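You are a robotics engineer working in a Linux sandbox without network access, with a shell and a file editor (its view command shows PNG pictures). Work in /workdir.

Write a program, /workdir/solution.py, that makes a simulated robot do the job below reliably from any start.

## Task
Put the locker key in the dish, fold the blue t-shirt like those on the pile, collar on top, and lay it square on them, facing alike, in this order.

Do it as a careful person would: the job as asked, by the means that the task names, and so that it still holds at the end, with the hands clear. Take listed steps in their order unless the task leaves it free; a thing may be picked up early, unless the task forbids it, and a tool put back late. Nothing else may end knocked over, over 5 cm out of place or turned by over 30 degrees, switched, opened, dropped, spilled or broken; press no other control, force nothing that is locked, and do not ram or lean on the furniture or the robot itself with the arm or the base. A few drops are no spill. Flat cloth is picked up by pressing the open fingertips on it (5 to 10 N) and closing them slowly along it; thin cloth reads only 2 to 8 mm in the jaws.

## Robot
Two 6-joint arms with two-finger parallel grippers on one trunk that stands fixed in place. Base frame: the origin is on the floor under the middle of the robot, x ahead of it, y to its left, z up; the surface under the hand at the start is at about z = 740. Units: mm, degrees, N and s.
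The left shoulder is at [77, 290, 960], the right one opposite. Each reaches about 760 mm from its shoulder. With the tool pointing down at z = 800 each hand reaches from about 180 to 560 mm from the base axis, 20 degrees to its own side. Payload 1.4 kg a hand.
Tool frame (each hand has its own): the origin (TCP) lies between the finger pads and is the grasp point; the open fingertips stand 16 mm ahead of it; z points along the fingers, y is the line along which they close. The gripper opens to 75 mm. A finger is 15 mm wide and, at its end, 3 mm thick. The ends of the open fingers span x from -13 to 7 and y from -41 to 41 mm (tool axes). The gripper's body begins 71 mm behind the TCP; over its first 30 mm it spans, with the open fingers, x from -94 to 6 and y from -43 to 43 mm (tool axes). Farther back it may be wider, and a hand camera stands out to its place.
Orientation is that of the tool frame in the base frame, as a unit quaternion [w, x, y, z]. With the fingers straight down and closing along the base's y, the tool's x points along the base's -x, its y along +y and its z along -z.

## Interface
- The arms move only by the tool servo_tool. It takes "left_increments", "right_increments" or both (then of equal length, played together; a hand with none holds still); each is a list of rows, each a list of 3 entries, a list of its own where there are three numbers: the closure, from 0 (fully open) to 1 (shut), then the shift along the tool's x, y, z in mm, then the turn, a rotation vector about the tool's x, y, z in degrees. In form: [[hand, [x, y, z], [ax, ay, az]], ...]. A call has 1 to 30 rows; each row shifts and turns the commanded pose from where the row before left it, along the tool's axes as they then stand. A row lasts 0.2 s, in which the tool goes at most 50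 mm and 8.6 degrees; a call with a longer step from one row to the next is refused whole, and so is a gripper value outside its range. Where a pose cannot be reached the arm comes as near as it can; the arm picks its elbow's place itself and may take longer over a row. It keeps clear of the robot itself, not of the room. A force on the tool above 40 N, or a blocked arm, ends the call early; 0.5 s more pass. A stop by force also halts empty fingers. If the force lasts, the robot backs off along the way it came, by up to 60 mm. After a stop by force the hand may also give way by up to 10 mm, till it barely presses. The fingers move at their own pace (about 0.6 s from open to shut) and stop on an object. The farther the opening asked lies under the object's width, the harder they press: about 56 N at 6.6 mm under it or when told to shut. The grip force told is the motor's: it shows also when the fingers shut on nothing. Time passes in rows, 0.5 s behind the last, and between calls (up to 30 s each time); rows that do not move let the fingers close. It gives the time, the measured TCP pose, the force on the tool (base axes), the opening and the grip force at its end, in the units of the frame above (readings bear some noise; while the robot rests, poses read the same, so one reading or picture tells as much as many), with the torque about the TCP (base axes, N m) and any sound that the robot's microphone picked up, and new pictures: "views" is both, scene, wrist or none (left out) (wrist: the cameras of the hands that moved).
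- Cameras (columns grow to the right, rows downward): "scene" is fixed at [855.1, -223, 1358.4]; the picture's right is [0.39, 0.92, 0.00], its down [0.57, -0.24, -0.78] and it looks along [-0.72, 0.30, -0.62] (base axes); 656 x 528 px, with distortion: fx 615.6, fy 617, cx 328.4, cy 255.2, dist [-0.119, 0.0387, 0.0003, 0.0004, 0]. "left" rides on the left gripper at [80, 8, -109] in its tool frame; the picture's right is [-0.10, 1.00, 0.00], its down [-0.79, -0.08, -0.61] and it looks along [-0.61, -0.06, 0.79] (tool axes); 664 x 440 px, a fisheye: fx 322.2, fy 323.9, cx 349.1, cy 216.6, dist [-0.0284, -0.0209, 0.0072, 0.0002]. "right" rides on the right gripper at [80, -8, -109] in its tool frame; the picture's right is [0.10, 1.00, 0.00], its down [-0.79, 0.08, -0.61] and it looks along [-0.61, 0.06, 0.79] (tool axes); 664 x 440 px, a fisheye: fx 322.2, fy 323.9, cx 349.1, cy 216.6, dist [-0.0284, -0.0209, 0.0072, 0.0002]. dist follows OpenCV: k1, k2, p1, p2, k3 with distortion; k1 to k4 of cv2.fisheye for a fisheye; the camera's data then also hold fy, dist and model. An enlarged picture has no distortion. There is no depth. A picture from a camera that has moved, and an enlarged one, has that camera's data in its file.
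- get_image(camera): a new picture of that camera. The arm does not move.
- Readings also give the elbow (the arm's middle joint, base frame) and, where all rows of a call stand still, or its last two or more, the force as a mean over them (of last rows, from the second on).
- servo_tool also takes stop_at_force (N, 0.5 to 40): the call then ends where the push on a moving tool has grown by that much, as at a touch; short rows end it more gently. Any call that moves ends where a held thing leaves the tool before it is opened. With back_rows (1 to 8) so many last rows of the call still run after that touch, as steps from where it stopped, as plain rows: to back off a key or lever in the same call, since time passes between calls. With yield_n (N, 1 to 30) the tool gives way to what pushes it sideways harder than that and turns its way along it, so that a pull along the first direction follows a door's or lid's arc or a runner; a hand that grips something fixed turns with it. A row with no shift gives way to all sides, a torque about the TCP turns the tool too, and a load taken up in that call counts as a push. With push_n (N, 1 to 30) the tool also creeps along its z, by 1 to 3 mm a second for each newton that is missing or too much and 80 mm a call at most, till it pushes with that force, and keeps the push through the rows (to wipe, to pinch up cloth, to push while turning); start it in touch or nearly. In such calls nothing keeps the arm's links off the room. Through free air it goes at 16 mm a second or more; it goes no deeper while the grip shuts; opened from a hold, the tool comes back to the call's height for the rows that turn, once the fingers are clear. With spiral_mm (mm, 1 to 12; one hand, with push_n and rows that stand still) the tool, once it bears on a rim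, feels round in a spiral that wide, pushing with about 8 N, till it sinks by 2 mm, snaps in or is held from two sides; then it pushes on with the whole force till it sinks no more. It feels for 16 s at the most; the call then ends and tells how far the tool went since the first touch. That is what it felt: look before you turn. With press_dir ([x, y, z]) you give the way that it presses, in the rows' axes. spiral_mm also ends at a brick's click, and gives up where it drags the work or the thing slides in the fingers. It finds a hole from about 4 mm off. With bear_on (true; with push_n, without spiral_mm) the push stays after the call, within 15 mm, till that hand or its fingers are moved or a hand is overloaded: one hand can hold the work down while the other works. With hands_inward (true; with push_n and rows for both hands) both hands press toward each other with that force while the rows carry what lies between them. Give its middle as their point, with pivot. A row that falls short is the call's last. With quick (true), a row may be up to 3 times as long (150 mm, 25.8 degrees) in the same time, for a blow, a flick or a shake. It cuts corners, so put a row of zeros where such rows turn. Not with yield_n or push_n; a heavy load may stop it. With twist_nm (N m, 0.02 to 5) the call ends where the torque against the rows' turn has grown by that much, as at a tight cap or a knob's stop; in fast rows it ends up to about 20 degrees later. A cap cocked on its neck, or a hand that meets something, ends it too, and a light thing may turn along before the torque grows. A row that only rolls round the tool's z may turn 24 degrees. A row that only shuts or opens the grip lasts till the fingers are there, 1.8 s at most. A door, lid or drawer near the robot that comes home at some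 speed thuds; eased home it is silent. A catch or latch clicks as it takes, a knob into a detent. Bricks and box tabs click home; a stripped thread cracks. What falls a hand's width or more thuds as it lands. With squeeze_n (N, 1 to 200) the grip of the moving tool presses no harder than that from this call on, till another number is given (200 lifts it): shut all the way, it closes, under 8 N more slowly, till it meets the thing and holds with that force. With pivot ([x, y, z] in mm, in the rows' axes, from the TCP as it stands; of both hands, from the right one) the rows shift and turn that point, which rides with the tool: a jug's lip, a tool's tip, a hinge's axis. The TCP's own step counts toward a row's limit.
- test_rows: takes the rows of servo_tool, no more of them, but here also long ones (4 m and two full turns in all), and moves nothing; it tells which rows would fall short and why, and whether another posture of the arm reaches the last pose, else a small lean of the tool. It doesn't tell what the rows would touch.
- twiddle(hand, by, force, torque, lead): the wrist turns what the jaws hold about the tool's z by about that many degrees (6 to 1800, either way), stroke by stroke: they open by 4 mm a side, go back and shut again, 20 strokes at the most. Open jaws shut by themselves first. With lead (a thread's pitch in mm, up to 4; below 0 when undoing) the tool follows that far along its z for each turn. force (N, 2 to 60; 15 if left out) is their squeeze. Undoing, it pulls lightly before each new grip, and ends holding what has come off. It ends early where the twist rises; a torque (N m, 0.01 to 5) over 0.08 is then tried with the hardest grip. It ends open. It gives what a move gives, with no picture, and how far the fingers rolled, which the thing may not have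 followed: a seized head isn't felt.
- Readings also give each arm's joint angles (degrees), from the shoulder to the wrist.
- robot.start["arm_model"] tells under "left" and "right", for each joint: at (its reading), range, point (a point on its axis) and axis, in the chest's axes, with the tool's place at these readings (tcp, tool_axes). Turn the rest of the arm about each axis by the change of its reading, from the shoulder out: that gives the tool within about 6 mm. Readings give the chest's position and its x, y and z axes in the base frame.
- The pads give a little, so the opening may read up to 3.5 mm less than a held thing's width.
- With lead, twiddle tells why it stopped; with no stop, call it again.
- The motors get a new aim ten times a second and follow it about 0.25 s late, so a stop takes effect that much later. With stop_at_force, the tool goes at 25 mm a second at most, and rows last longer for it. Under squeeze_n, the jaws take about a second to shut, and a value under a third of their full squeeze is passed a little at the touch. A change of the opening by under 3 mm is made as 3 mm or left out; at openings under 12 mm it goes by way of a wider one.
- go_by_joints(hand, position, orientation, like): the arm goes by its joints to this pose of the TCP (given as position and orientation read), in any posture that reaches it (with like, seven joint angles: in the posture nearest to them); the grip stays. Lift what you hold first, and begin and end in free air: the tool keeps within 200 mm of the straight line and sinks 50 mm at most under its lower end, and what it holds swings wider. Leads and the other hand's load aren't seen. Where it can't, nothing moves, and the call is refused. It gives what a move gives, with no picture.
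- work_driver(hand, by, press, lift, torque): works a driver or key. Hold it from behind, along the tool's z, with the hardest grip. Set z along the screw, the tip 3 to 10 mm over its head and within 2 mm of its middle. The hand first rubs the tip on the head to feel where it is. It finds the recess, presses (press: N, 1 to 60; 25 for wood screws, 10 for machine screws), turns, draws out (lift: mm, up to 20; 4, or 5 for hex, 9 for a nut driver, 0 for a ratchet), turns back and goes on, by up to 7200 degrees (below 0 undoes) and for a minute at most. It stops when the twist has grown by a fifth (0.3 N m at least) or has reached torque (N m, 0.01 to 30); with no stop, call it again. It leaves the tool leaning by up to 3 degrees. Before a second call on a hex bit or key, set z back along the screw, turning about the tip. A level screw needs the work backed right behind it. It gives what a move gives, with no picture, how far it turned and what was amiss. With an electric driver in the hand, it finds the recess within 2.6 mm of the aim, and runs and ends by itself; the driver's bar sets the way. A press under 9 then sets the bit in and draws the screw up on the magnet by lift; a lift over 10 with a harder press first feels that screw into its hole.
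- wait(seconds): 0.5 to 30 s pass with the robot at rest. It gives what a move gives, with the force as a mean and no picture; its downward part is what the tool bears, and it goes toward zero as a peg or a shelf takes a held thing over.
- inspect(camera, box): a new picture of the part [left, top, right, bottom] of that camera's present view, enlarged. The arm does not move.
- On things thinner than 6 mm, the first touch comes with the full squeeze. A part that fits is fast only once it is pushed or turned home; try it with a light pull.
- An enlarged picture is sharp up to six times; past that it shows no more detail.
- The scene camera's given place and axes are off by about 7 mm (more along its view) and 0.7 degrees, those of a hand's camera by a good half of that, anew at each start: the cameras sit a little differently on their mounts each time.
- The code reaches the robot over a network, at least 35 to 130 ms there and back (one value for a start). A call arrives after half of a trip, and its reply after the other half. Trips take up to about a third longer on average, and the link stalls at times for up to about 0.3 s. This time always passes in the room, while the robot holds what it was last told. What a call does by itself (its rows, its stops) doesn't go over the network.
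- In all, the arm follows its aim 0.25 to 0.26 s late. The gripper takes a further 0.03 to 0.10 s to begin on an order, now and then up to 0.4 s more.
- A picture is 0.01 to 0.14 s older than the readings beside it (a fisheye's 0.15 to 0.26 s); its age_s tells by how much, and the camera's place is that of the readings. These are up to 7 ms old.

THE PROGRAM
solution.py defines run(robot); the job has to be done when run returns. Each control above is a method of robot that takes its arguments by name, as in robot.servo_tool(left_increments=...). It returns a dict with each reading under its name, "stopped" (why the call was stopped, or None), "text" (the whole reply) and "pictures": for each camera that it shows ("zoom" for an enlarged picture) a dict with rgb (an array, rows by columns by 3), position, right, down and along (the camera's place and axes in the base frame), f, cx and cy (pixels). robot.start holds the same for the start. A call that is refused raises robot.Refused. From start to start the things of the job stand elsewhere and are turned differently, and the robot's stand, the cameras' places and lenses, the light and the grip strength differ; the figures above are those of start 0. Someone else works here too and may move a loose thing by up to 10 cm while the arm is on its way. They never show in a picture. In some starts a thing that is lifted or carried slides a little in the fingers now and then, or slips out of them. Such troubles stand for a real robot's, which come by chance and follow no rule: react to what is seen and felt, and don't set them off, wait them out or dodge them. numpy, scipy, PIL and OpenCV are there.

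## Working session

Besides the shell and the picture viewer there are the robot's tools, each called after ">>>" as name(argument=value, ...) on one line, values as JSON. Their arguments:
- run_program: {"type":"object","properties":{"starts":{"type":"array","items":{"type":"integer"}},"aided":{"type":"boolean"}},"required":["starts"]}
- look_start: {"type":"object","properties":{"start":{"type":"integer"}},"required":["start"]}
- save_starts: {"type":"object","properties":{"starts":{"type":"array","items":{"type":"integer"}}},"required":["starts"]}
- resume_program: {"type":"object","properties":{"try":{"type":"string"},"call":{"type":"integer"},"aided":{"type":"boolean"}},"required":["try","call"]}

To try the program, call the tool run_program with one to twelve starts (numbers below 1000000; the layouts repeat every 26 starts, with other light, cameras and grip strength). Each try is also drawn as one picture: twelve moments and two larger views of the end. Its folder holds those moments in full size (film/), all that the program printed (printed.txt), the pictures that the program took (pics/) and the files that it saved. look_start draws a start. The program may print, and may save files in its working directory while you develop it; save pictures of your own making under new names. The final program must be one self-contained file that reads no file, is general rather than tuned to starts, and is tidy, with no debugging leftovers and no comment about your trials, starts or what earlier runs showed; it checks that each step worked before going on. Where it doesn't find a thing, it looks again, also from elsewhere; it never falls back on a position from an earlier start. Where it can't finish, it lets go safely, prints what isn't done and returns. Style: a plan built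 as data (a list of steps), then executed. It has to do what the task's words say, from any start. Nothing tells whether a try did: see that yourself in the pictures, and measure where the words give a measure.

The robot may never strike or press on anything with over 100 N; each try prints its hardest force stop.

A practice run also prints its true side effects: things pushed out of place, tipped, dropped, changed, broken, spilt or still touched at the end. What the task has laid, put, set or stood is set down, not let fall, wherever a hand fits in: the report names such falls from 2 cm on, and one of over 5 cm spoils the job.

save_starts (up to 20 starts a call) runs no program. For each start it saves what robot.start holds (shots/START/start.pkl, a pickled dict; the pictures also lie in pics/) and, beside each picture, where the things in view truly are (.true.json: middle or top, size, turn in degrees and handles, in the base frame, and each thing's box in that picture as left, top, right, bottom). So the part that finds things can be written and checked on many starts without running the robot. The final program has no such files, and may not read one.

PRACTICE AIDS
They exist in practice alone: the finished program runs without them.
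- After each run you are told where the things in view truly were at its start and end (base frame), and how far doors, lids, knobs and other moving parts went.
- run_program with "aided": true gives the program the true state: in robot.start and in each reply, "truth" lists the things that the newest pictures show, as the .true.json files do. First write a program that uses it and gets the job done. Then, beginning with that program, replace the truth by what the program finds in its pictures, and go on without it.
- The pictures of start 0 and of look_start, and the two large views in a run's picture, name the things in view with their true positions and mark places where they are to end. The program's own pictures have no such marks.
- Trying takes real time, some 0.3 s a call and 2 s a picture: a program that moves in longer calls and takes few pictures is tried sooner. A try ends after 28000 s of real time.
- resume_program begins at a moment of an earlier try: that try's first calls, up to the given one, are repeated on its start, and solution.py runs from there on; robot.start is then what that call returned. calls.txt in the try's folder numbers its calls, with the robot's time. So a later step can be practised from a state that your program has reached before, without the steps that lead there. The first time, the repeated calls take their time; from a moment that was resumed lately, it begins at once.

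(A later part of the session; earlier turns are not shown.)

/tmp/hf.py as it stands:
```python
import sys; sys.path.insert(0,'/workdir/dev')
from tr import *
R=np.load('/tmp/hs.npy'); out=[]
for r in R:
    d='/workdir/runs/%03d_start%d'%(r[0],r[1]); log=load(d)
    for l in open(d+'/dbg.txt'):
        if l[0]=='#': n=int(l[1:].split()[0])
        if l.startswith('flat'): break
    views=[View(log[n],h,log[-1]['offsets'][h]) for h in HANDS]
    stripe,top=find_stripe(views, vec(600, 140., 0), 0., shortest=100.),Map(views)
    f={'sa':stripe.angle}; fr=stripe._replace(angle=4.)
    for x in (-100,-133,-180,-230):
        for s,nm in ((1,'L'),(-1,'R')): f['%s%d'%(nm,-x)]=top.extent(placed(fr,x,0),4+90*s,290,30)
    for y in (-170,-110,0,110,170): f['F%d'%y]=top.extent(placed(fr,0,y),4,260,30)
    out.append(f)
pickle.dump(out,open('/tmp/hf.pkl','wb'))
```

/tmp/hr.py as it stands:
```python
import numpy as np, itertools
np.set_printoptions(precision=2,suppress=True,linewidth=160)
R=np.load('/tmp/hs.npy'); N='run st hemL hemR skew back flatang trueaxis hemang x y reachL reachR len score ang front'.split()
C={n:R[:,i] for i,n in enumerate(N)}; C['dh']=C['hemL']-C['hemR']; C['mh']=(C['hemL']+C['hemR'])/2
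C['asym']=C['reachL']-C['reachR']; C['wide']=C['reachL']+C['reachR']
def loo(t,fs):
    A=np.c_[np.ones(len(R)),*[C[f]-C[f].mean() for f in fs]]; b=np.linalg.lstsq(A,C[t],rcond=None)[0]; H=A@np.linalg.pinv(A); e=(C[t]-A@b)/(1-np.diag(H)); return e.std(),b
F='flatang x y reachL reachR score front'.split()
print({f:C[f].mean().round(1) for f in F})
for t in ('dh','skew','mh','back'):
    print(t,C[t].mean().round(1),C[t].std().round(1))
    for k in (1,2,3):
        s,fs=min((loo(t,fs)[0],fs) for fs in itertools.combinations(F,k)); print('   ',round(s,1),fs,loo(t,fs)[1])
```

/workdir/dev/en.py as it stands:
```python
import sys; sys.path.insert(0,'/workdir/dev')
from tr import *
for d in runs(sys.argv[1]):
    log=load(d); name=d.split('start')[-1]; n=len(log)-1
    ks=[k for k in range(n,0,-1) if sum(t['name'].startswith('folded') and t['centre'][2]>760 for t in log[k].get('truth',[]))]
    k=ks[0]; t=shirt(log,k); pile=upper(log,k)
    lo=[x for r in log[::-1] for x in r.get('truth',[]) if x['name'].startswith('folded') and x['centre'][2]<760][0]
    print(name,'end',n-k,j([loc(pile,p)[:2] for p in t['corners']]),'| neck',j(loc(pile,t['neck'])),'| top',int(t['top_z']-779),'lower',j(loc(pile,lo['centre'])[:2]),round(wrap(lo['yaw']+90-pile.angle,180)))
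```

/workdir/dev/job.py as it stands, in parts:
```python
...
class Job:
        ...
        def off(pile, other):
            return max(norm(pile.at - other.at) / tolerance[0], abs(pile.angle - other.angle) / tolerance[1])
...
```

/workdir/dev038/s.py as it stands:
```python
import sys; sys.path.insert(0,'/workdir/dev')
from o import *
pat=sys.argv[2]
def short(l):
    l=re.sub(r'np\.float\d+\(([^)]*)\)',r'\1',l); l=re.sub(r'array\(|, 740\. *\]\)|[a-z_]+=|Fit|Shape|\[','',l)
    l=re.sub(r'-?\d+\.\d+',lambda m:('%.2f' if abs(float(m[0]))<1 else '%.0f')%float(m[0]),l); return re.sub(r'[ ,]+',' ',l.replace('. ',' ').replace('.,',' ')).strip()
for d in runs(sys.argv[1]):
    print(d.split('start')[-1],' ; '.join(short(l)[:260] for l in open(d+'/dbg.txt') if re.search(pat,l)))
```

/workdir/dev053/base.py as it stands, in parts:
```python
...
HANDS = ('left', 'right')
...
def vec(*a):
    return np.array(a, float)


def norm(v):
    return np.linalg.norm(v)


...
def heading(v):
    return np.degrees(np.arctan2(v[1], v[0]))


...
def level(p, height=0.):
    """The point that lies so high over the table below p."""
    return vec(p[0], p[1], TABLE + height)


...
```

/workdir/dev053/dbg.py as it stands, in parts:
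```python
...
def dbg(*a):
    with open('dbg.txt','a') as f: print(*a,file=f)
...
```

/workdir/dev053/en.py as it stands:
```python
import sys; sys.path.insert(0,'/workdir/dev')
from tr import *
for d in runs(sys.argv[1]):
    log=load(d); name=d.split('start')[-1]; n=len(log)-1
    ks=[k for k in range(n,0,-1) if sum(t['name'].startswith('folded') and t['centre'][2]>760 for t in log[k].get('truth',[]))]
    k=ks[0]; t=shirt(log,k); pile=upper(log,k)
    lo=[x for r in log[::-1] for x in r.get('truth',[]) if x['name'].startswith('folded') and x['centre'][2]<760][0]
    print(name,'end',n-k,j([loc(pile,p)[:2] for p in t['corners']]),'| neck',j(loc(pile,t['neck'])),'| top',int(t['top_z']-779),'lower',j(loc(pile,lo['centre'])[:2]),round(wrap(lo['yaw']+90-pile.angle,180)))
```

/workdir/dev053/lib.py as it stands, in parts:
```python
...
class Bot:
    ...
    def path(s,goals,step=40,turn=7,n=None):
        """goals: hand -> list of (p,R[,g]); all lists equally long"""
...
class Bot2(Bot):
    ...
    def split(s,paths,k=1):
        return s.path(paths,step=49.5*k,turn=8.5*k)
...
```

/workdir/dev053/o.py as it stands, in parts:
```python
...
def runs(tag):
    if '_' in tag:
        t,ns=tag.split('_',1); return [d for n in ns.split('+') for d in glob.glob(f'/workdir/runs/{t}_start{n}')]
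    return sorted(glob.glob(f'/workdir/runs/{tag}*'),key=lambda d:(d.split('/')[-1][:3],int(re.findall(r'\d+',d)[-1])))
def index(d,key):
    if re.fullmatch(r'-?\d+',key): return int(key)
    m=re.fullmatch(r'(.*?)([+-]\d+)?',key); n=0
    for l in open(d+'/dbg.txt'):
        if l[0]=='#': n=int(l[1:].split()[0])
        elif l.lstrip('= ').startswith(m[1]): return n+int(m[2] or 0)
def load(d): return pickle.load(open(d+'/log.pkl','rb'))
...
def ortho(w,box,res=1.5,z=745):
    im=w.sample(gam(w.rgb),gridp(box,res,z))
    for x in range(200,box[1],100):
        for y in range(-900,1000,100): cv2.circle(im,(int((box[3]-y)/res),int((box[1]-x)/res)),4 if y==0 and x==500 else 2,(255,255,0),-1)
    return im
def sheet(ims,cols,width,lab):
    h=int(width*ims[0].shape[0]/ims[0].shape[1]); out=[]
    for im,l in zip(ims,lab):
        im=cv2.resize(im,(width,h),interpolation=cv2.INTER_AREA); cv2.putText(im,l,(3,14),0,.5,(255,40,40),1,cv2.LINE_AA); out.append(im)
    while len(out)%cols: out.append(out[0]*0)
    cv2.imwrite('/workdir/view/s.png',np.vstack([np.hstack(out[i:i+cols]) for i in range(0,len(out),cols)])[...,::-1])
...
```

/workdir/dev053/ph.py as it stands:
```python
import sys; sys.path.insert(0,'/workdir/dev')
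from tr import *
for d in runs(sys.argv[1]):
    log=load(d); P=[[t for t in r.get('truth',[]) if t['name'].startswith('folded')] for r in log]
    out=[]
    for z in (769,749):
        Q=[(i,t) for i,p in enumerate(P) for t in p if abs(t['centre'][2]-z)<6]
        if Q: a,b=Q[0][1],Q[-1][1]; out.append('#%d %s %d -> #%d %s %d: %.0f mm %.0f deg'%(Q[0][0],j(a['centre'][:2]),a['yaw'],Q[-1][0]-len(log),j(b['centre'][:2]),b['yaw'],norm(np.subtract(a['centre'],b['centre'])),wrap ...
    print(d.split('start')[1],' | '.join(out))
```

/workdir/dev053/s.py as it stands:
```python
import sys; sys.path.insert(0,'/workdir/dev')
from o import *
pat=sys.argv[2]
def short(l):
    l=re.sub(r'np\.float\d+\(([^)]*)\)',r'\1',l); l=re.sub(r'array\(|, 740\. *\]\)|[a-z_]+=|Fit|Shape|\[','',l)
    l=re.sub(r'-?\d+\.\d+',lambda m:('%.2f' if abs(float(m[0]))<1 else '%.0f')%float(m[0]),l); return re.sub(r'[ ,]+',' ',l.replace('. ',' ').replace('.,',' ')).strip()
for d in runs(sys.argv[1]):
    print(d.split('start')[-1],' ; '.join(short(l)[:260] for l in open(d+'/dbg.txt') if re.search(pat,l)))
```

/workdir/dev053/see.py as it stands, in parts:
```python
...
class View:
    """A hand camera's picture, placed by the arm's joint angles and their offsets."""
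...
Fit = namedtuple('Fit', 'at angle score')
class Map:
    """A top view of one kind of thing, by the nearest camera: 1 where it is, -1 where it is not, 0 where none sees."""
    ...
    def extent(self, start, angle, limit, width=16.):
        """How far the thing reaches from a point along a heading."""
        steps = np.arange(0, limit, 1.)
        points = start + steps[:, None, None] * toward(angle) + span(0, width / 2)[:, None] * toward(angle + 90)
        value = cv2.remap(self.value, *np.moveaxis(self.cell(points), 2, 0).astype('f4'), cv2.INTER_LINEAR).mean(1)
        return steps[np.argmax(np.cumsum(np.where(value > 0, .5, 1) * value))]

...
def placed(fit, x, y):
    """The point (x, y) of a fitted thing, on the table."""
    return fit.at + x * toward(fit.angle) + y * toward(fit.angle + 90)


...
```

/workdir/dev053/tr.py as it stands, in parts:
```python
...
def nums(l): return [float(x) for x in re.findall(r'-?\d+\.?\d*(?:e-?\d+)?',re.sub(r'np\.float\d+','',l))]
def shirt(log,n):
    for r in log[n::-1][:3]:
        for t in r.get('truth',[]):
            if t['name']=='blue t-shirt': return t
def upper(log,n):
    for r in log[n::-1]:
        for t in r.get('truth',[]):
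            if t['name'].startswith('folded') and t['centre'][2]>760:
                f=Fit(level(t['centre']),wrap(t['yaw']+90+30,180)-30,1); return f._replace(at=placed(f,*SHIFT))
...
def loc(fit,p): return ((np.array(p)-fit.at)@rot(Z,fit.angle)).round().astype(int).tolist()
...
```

```bash
cd /workdir; python3 dev/s.py 054 'TROUBLE|STOP' | cut -c1-60 | grep -E 'TROU|STOP'; python3 dev/en.py 054; python3 dev/ph.py 054 | sed -E 's/#[^:]*://g' | paste - - -; python3 /tmp/tw2.py 054 | cut -c1-110; for d in runs/054_start*; do echo -n "${d##*start}:"; grep '^felt' $d/dbg.txt | tr -d '[]' | awk '{printf " %d",$4}'; echo -n " | "; done
```

```text
1252 STOP the arm stopped: stopped in row 3 (right hand): th
1273 STOP the arm stopped: stopped in row 3 (right hand): th
1252 end 13 174,134 -165,114 -140,-138 162,-138 | neck 188,6,41 | top 46 lower 0,-2 -3
1254 end 13 150,135 -179,122 -176,-127 148,-136 | neck 172,9,41 | top 47 lower 9,-14 -3
1257 end 14 133,140 -188,123 -165,-170 153,-142 | neck 160,-4,41 | top 46 lower 14,-14 -8
1258 end 13 -170,109 -168,-146 153,-143 161,125 | neck 178,-9,41 | top 39 lower 1,-1 -8
1261 end 13 183,123 -200,76 -164,-128 150,-139 | neck 183,3,41 | top 46 lower 8,0 -5
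1262 end 13 -170,135 -174,-130 153,-130 159,146 | neck 163,6,42 | top 46 lower 7,-3 -6
1263 end 14 143,127 -211,124 -186,-145 142,-149 | neck 159,-7,41 | top 40 lower 6,-10 -3
1268 end 14 141,133 -174,156 -165,-139 150,-127 | neck 156,5,41 | top 39 lower 15,-13 -6
1270 end 13 -162,111 -168,-143 134,-148 149,113 | neck 164,-1,43 | top 48 lower 15,-10 -2
1273 end 13 -184,110 -151,-153 144,-145 155,118 | neck 171,-7,43 | top 52 lower -4,-4 -5
1274 end 14 150,126 -178,118 -170,-147 152,-144 | neck 171,-12,41 | top 38 lower 9,1 -4
1276 end 13 153,138 -166,120 -155,-134 138,-138 | neck 173,4,41 | top 42 lower 19,-4 -2
1252  6 mm 0 deg |  21 mm 0 deg	1254  6 mm -9 deg |  14 mm -9 deg	1257  12 mm -4 deg |  20 mm -9 deg
1258  8 mm 2 deg |  20 mm -3 deg	1261  12 mm 1 deg |  19 mm -2 deg	1262  10 mm 0 deg |  17 mm -3 deg
1263  10 mm 2 deg |  11 mm 1 deg	1268  10 mm -7 deg |  21 mm -10 deg	1270  7 mm 0 deg |  11 mm 0 deg
1273  22 mm -6 deg |  45 mm -8 deg	1274  18 mm 1 deg |  26 mm -1 deg	1276  15 mm -1 deg |  17 mm -1 deg
type amount turn dtwist out0 out1 lean room z F Fmax stop
18 [  0.   58.1  17.3  -3.3 -15.3  -0.2  15.6   2.4   1.7   1.8   5.    0.1] twist/turn -0.21
   big 10 [  0.   84.9  23.3  -5.2 -21.2   4.2  14.    2.1   1.5   1.6   5.6   0.1]
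   out1 pct [-2.8  4.   9.2] corr [np.float64(0.64), np.float64(0.7), np.float64(-0.89), np.float64(-0.35), np
14 [ 1.  76.1 24.6 -1.  -3.3  1.3  5.2  1.6 -0.1 -0.4  1.9  0. ] twist/turn -0.01
   big 12 [ 1.  81.7 26.8 -1.1 -3.9  2.1  3.7  1.  -0.1 -0.2  2.2  0. ]
   out1 pct [-5.   2.5  8.7] corr [np.float64(0.39), np.float64(-0.15), np.float64(-0.84), np.float64(-0.75), 
6 [ 2.  56.  18.7 -0.8  6.7 11.2  9.8  2.8  2.3  1.3  3.9  0. ] twist/turn -0.15
   big 5 [ 2.  58.6 20.2 -1.2  8.2 10.9  9.7  2.6  2.9  1.5  4.4  0. ]
   out1 pct [ 7.9  8.5 15.8] corr [np.float64(0.97), np.float64(0.89), np.float64(-0.87), np.float64(0.37), np
1252: 0 0 -2 | 1254: 0 3 -3 | 1257: 4 5 | 1258: 2 0 | 1261: 3 2 0 0 | 1262: 2 1 2 | 1263: 3 2 2 2 | 1268: 0 2 0 | 1270: 5 4 4 | 1273: 1 0 | 1274: 3 2 2 | 1276: 0 0 -1 1 | 
```

```bash
cd /workdir && python3 /tmp/fl.py 054 | sort -k2,2n; python3 /tmp/hs.py 054 | cut -c1-52 | head -13; cat > /tmp/tri.py <<'E'
import sys; sys.path.insert(0,'/workdir/dev')
from o import *
ims=[];lab=[]; D=runs(sys.argv[1])
for key,box in (('flat',(200,850,-190,460)),('half',(220,820,-180,420)),('laid ',(240,760,-610,-90))):
  for d in D:
    log=load(d); off=log[-1]['offsets']; r=log[index(d,key)]
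    if key=='laid ': im=ortho(View(r,'right',off['right']),box,1.3,800)
    else:
        a,b=[ortho(View(r,h,off[h]),box,1.3,745) for h in HANDS]; k=a.shape[1]//2+25; im=np.hstack([a[:,:k],b[:,k:]])
    ims.append(cv2.resize(im,(400,400),interpolation=cv2.INTER_AREA)); lab.append(d[-4:]+key)
sheet(ims,len(D),min(380,1600//len(D)),lab)
E
python3 /tmp/tri.py 054_1261+1263+1252+1273+1257
```

```text
run st inw skew eR eL flap back front gap RR RL FR FL neck
  54 1252   -9   -6  235  245   87  133  189    2 -165 -124 -171  118  149 -138  168  128  178    1
  54 1254    5    1  225  247   91  136  188    2 -181 -131 -183  119  141 -140  145  132  168    5
  54 1257   -9   -3  236  237   88  121  195    3 -175 -159 -186  135  144 -140  135  138  157   -8
  54 1258    4    1  240  248  105  136  186    2 -176 -142 -179  114  144 -139  154  129  168   -6
  54 1261    1    0  233  248   95  149  185    2 -171 -125 -204   78  142 -140  179  119  174    2
  54 1262   16    6  244  247  121  137  193    4 -175 -127 -173  136  151 -126  156  149  161    9
  54 1263   -4   -2  235  242   92  139  185    4 -185 -144 -208  127  143 -148  146  127  160   -8
  54 1268   16    5  227  241  104  134  185    7 -170 -139 -176  156  145 -133  142  127  155   -2
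  54 1270    4    1  220  253   85  125  184    2 -170 -139 -161  115  134 -144  150  116  165    1
  54 1273   -9  -11  238  244   90  112  188    2 -161 -149 -189  116  133 -146  152  117  164   -9
  54 1274   11    3  231  239  103  134  182    4 -175 -141 -179  126  145 -141  150  127  166  -12
  54 1276   16    5  216  245   93  138  178    2 -168 -128 -164  115  135 -146  156  129  173   -5
run st hemL hemR skew back flatang trueaxis hemang x
[[  54.  1252.   -74.   -37.    -6.3  133.     5.5  
 [  54.  1254.   -35.   -64.     0.9  136.5    5.   
 [  54.  1257.   -31.   -51.    -3.5  121.     0.   
 [  54.  1258.   -40.   -52.     0.6  136.     6.4  
 [  54.  1261.   -84.   -60.    -0.1  149.     1.8  
 [  54.  1262.     2.   -79.     5.9  137.     2.   
 [  54.  1263.   -70.   -60.    -1.8  139.     1.6  
 [  54.  1268.    14.   -60.     5.   134.     3.7  
 [  54.  1270.   -29.   -51.     0.7  125.     4.7  
 [  54.  1273.  -140.     4.   -10.7  112.    10.7  
 [  54.  1274.   -29.   -80.     2.8  134.5    2.9  
 [  54.  1276.   -25.   -91.     5.2  137.5    3.5  
```

View /workdir/view/s.png

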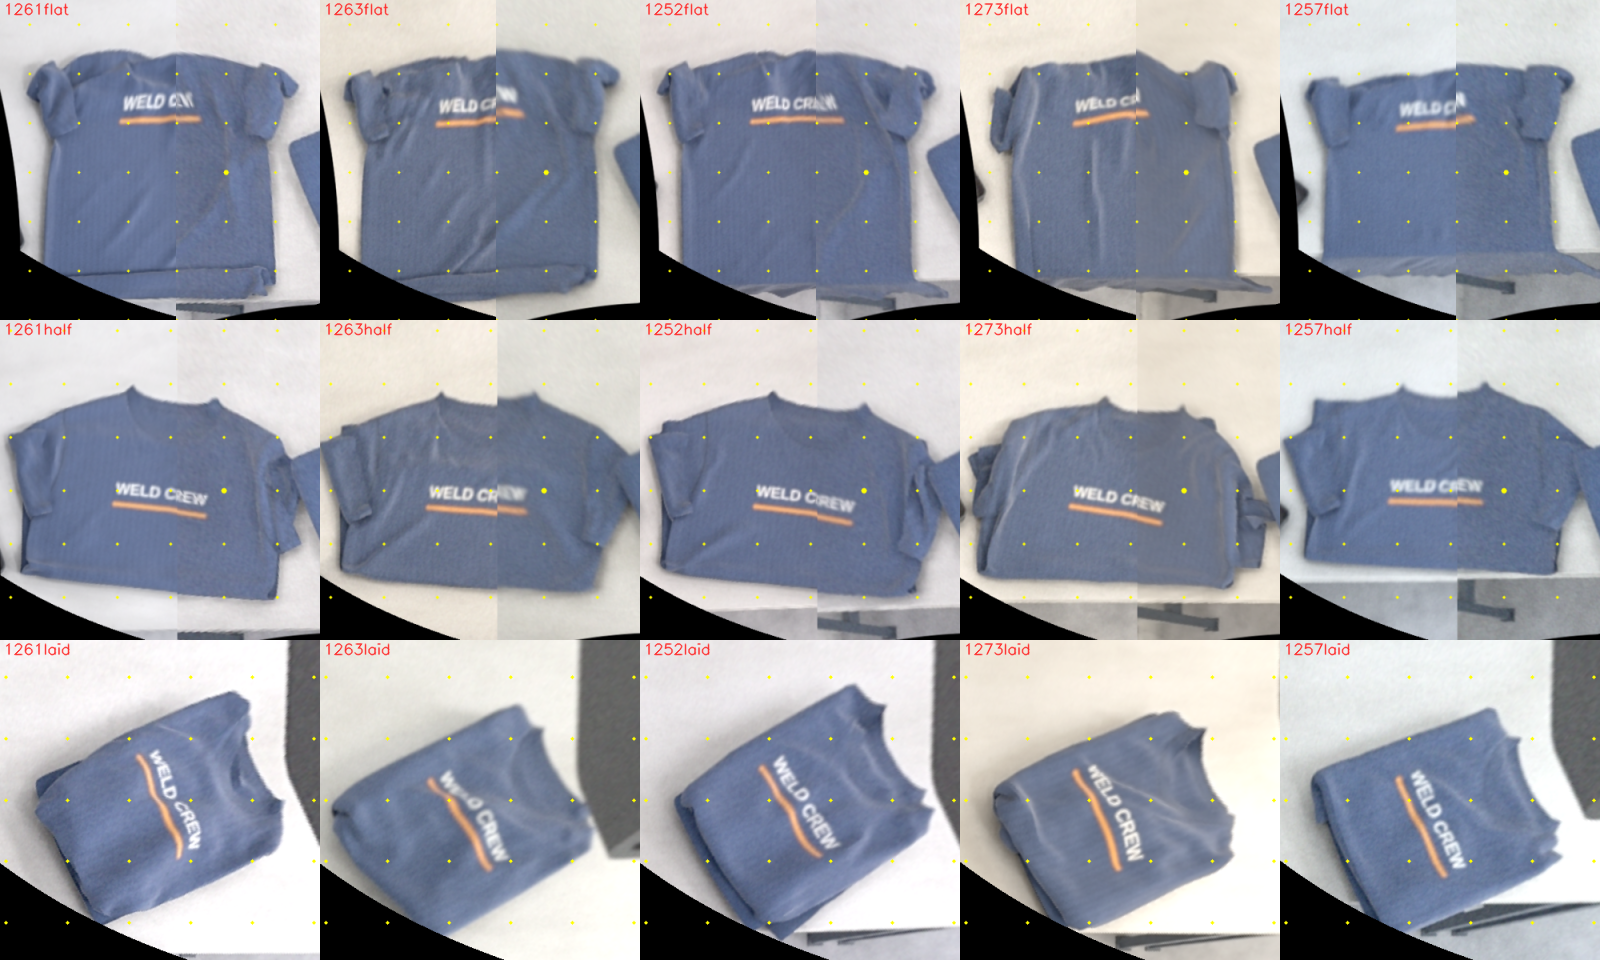

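```bash
cd /workdir && python3 /tmp/hs.py 037,038,047,051,052,053,054 | tail -7; python3 /tmp/hf.py; cat > /tmp/hr3.py <<'E'
exec(open('/tmp/hr.py').read().split("F='flat")[0])
import pickle
O=pickle.load(open('/tmp/hf.pkl','rb'))
for k in O[0]: C[k]=np.array([o[k] for o in O])
C['used']=C['flatang']; C['sx']=C['x']+C['F110']; C['sxr']=C['x']+C['F-110']
C['dline']=np.where(C['run']>=53,.42*np.clip(734-C['sx'],-35,35),np.where(C['run']==37,2,0))
C['mid']=(C['L180']-C['R180'])/2; C['w']=C['L180']+C['R180']; C['mid2']=(C['L230']-C['R230'])/2
F=list(O[0])+['x','y','score','front','sx','sxr','mid','w','mid2']
for t,u in (('skew','used'),('dh','used'),('mh','dline'),('back','dline')):
    print(t,C[t].mean().round(1),C[t].std().round(1))
    for k in (1,2,3):
        for s,fs in sorted((loo(t,(u,)+fs)[0],fs) for fs in itertools.combinations(F,k))[:2]: print('   ',round(s,2),fs,loo(t,(u,)+fs)[1])
E
python3 /tmp/hr3.py
```

```text
37.0 [-27.2 -50.7   1.6 134.4   4.4   1.8   1.6]
38.0 [-56.  -43.7  -1.3 132.4   4.1   1.7   1.4]
47.0 [-43.6 -39.5  -1.1 130.5   4.1   0.7   0.7]
51.0 [-42.1 -52.5  -0.4 132.9   4.    1.1   1.2]
52.0 [-20.1 -61.5   3.  134.7   3.4   1.8   1.5]
53.0 [-42.3 -50.9  -0.5 130.3   5.    2.    0.6]
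54.0 [-45.1 -56.8  -0.1 132.9   4.    0.8   0.2]
skew 0.2 4.0
    3.72 ('L180',) [ 0.16 -0.95 -0.28]
    3.81 ('F0',) [ 0.16 -0.25  0.16]
    3.47 ('L180', 'sx') [ 0.16 -1.24 -0.31  0.08]
    3.5 ('L180', 'F170') [ 0.16 -1.17 -0.33  0.11]
    3.35 ('L180', 'F170', 'front') [ 0.16 -1.24 -0.35  0.11 -0.02]
    3.36 ('y', 'front', 'w') [ 0.16 -0.96  0.18 -0.03 -0.14]
dh 11.2 43.1
    37.49 ('y',) [ 11.17 -11.89   2.04]
    37.61 ('L230',) [ 11.17 -13.39  -2.52]
    36.01 ('L180', 'sx') [ 11.17 -17.37  -3.66   0.72]
    36.01 ('L230', 'F170') [ 11.17 -15.1   -2.82   1.02]
    34.04 ('sa', 'L230', 'F170') [ 11.17 -21.32   8.28  -2.73   1.15]
    34.32 ('sa', 'L180', 'F170') [ 11.17 -23.08   8.45  -3.71   1.17]
mh -45.2 24.9
    17.46 ('sx',) [-45.21   2.91   1.16]
    20.84 ('sxr',) [-45.21   1.81   0.97]
    16.51 ('front', 'sx') [-45.21   2.99   0.12   1.29]
    17.57 ('F110', 'sx') [-45.21   2.82  -0.24   1.26]
    16.56 ('F170', 'front', 'sx') [-45.21   2.93  -0.24   0.13   1.37]
    16.58 ('R230', 'front', 'sx') [-45.21   3.02   0.2    0.13   1.25]
back 132.6 9.2
    8.38 ('x',) [132.55  -0.63  -0.32]
    8.52 ('sx',) [132.55  -0.91  -0.26]
    8.18 ('front', 'sx') [132.55  -0.94  -0.05  -0.31]
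    8.21 ('x', 'front') [132.55  -0.6   -0.35  -0.04]
    8.03 ('F110', 'x', 'front') [132.55  -0.86  -0.18  -0.39  -0.05]
    8.03 ('x', 'front', 'sx') [132.55  -0.86  -0.2   -0.05  -0.18]
```

```bash
cd /workdir && cat > /tmp/lf.py <<'E'
import sys; sys.path.insert(0,'/workdir/dev')
from tr import *
rows=[]
for tag in sys.argv[1].split(','):
  for d in runs(tag):
    log=load(d); D={}
    for l in open(d+'/dbg.txt'):
        if l[0]=='#': n=int(l[1:].split()[0])
        for k in ('half ','close','reach','inward','mark','laid ','laid0','survey'):
            if l.startswith(k) and k not in D: D[k]=(n,nums(l))
        if l.startswith('gaps'): gaps=nums(l)
        if l.startswith('choice'): ch=nums(l)
        if l.startswith('sight'): D.setdefault('sight',[]).append(nums(l))
    pile=upper(log,D['mark'][0]); t=shirt(log,D['laid '][0]); c=np.array([loc(pile,p)[:2] for p in t['corners']])
    C={k:c[np.argmax(c@v)] for k,v in dict(RL=(-1,1),RR=(-1,-1),FR=(1,-1),FL=(1,1)).items()}
    cl=D['close'][1]; back,front,ang=D['reach'][1]; chest=Fit(vec(*cl[:3]),ang,1); neck=Fit(vec(*cl[5:8]),ang,1); inward=D['inward'][1][0]
    ahead=min(165,front-22,440-2*back-28); rear=placed(chest,12-back,inward-139); fore=placed(neck,ahead-198,-135); line=heading(fore-rear)
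    off=log[-1]['offsets']; n=D['half '][0]; top=Map([View(log[n],h,off[h]) for h in HANDS],height=6.)
    st=Fit(vec(*D['half '][1][:3]),line,1); h=shirt(log,n); oc=np.array(h['own_corners']); nf=Fit(level(h['neck']),line,1)
    f=dict(run=int(d.split('/')[-1][:3]),st=int(d[-4:]),inw=inward,skew=heading(neck.at-chest.at)-D['half '][1][5],lc=line-D['half '][1][5],ls=line-D['half '][1][3],back=back,front=front,ahead=ahead,gl=gaps[0],gr=gaps[1],leanL=ch[1],leanR=ch[3],
      bL=top.extent(placed(st,0,135),line+180,200),bR=top.extent(placed(st,0,-135),line+180,200),bLL=top.extent(placed(st,0,200),line+180,200),fL=top.extent(placed(st,0,135),line,260),fR=top.extent(placed(st,0,-135),line,260),
      eL=top.extent(placed(st,-90,0),line+90,300),sl=top.extent(placed(st,110,0),line+90,400),hemL=loc(nf,oc[0])[0],hemR=loc(nf,oc[1])[0],apart=norm(fore-rear),px=pile.at[0],py=pile.at[1],pa=pile.angle,
      mx=loc(pile,vec(*D['mark'][1][:3]))[0],my=loc(pile,vec(*D['mark'][1][:3]))[1],ma=np.mean([D['mark'][1][3]]+[s[3] for s in D['sight']])-pile.angle,
      nx=loc(pile,t['neck'])[0],ny=loc(pile,t['neck'])[1],top=t['top_z']-779)
    for k,v in C.items(): f[k+'x'],f[k+'y']=v
    rows.append(f)
pickle.dump(rows,open('/tmp/lf.pkl','wb'))
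E
python3 /tmp/lf.py 052,053,054; cat > /tmp/lr.py <<'E'
import numpy as np, itertools, pickle
np.set_printoptions(precision=2,suppress=True,linewidth=160)
O=pickle.load(open('/tmp/lf.pkl','rb')); C={k:np.array([o[k] for o in O],float) for k in O[0]}; n=len(O)
for k in ('RLx','RRx','FLx','FRx','nx'): C[k]+=4*(C['run']==52)
for k in ('RLy','FLy'): C[k]-=7*(C['run']==52)
C['bd']=C['bL']-C['bR']; C['fd']=C['fL']-C['fR']
def loo(t,fs):
    A=np.c_[np.ones(n),*[C[f]-C[f].mean() for f in fs]]; b=np.linalg.lstsq(A,C[t],rcond=None)[0]; H=A@np.linalg.pinv(A); e=(C[t]-A@b)/(1-np.diag(H)); return e.std(),b
F='inw skew lc ls back front ahead gl gr leanL leanR bL bR bLL fL fR eL sl hemL hemR apart px py pa ma bd fd'.split()
print({f:(int(C[f].mean()),round(float(C[f].std()),1)) for f in F})
for t in 'RLx RLy RRx RRy FLx FLy FRx FRy nx ny top'.split():
    s=''
    for k in (1,2,3):
        e,fs=min((loo(t,fs)[0],fs) for fs in itertools.combinations(F,k)); s+=' | %.1f %s'%(e,' '.join('%s%+.2f'%x for x in zip(fs,loo(t,fs)[1][1:])))
    print(t,C[t].mean().round(),C[t].std().round(1),s)
E
python3 /tmp/lr.py
```

```text
{'inw': (4, 10.0), 'skew': (0, 4.3), 'lc': (0, 2.2), 'ls': (0, 1.6), 'back': (132, 10.9), 'front': (187, 8.0), 'ahead': (143, 17.2), 'gl': (2, 1.2), 'gr': (6, 1.4), 'leanL': (17, 4.9), 'leanR': (32, 4.4), 'bL': (129, 9.5), 'bR': (131, 10.3), 'bLL': (127, 10.7), 'fL': (191, 8.6), 'fR': (189, 9.3), 'eL': (245, 5.4), 'sl': (277, 13.8), 'hemL': (-35, 26.9), 'hemR': (-56, 31.1), 'apart': (275, 10.7), 'px': (501, 14.5), 'py': (-359, 9.4), 'pa': (-63, 3.1), 'ma': (0, 0.7), 'bd': (-2, 10.2), 'fd': (1, 10.8)}
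RLx -175.0 14.9  | 14.1 hemL+0.26 | 13.3 gl-4.55 hemL+0.31 | 13.1 gl-3.10 leanR-1.69 bL-1.14
RLy 129.0 13.4  | 11.5 gl+6.61 | 11.3 gl+5.81 hemL+0.15 | 10.9 gl+6.49 eL-1.02 px+0.35
RRx -173.0 9.3  | 8.0 skew-1.29 | 7.1 lc-3.84 hemL+0.17 | 6.7 lc-4.96 hemL+0.26 apart-0.31
RRy -139.0 11.4  | 10.8 eL+1.04 | 9.9 leanR-1.47 fL+0.65 | 9.2 leanR-1.29 fL+0.54 eL+0.73
FLx 153.0 14.1  | 13.2 fL+0.78 | 11.1 gl-6.07 fL+0.96 | 10.8 gl-5.79 leanL-0.83 fL+1.00
FLy 131.0 9.0  | 8.3 eL-0.79 | 7.6 lc+1.60 ls-2.91 | 7.4 back+0.34 eL-0.97 py+0.25
FRx 146.0 6.8  | 6.4 front+0.36 | 6.4 front+0.39 gl+1.58 | 6.2 eL-0.89 sl+0.20 px+0.20
FRy -137.0 8.7  | 7.9 ls-2.74 | 7.4 ls-2.57 back+0.33 | 7.1 ls-3.10 fR-0.34 pa+0.87
nx 164.0 6.8  | 5.9 eL+0.73 | 5.5 gr-1.73 eL+0.78 | 5.0 leanR-1.07 eL+0.55 apart+0.36
ny -2.0 9.2  | 8.6 apart-0.44 | 8.4 ls-1.46 apart-0.40 | 8.2 bLL+0.73 hemL+0.25 apart-0.29
top 43.0 4.4  | 4.4 bLL+0.16 | 4.3 gl-1.00 bLL+0.14 | 4.2 gl-1.32 gr+1.08 bLL+0.19
```

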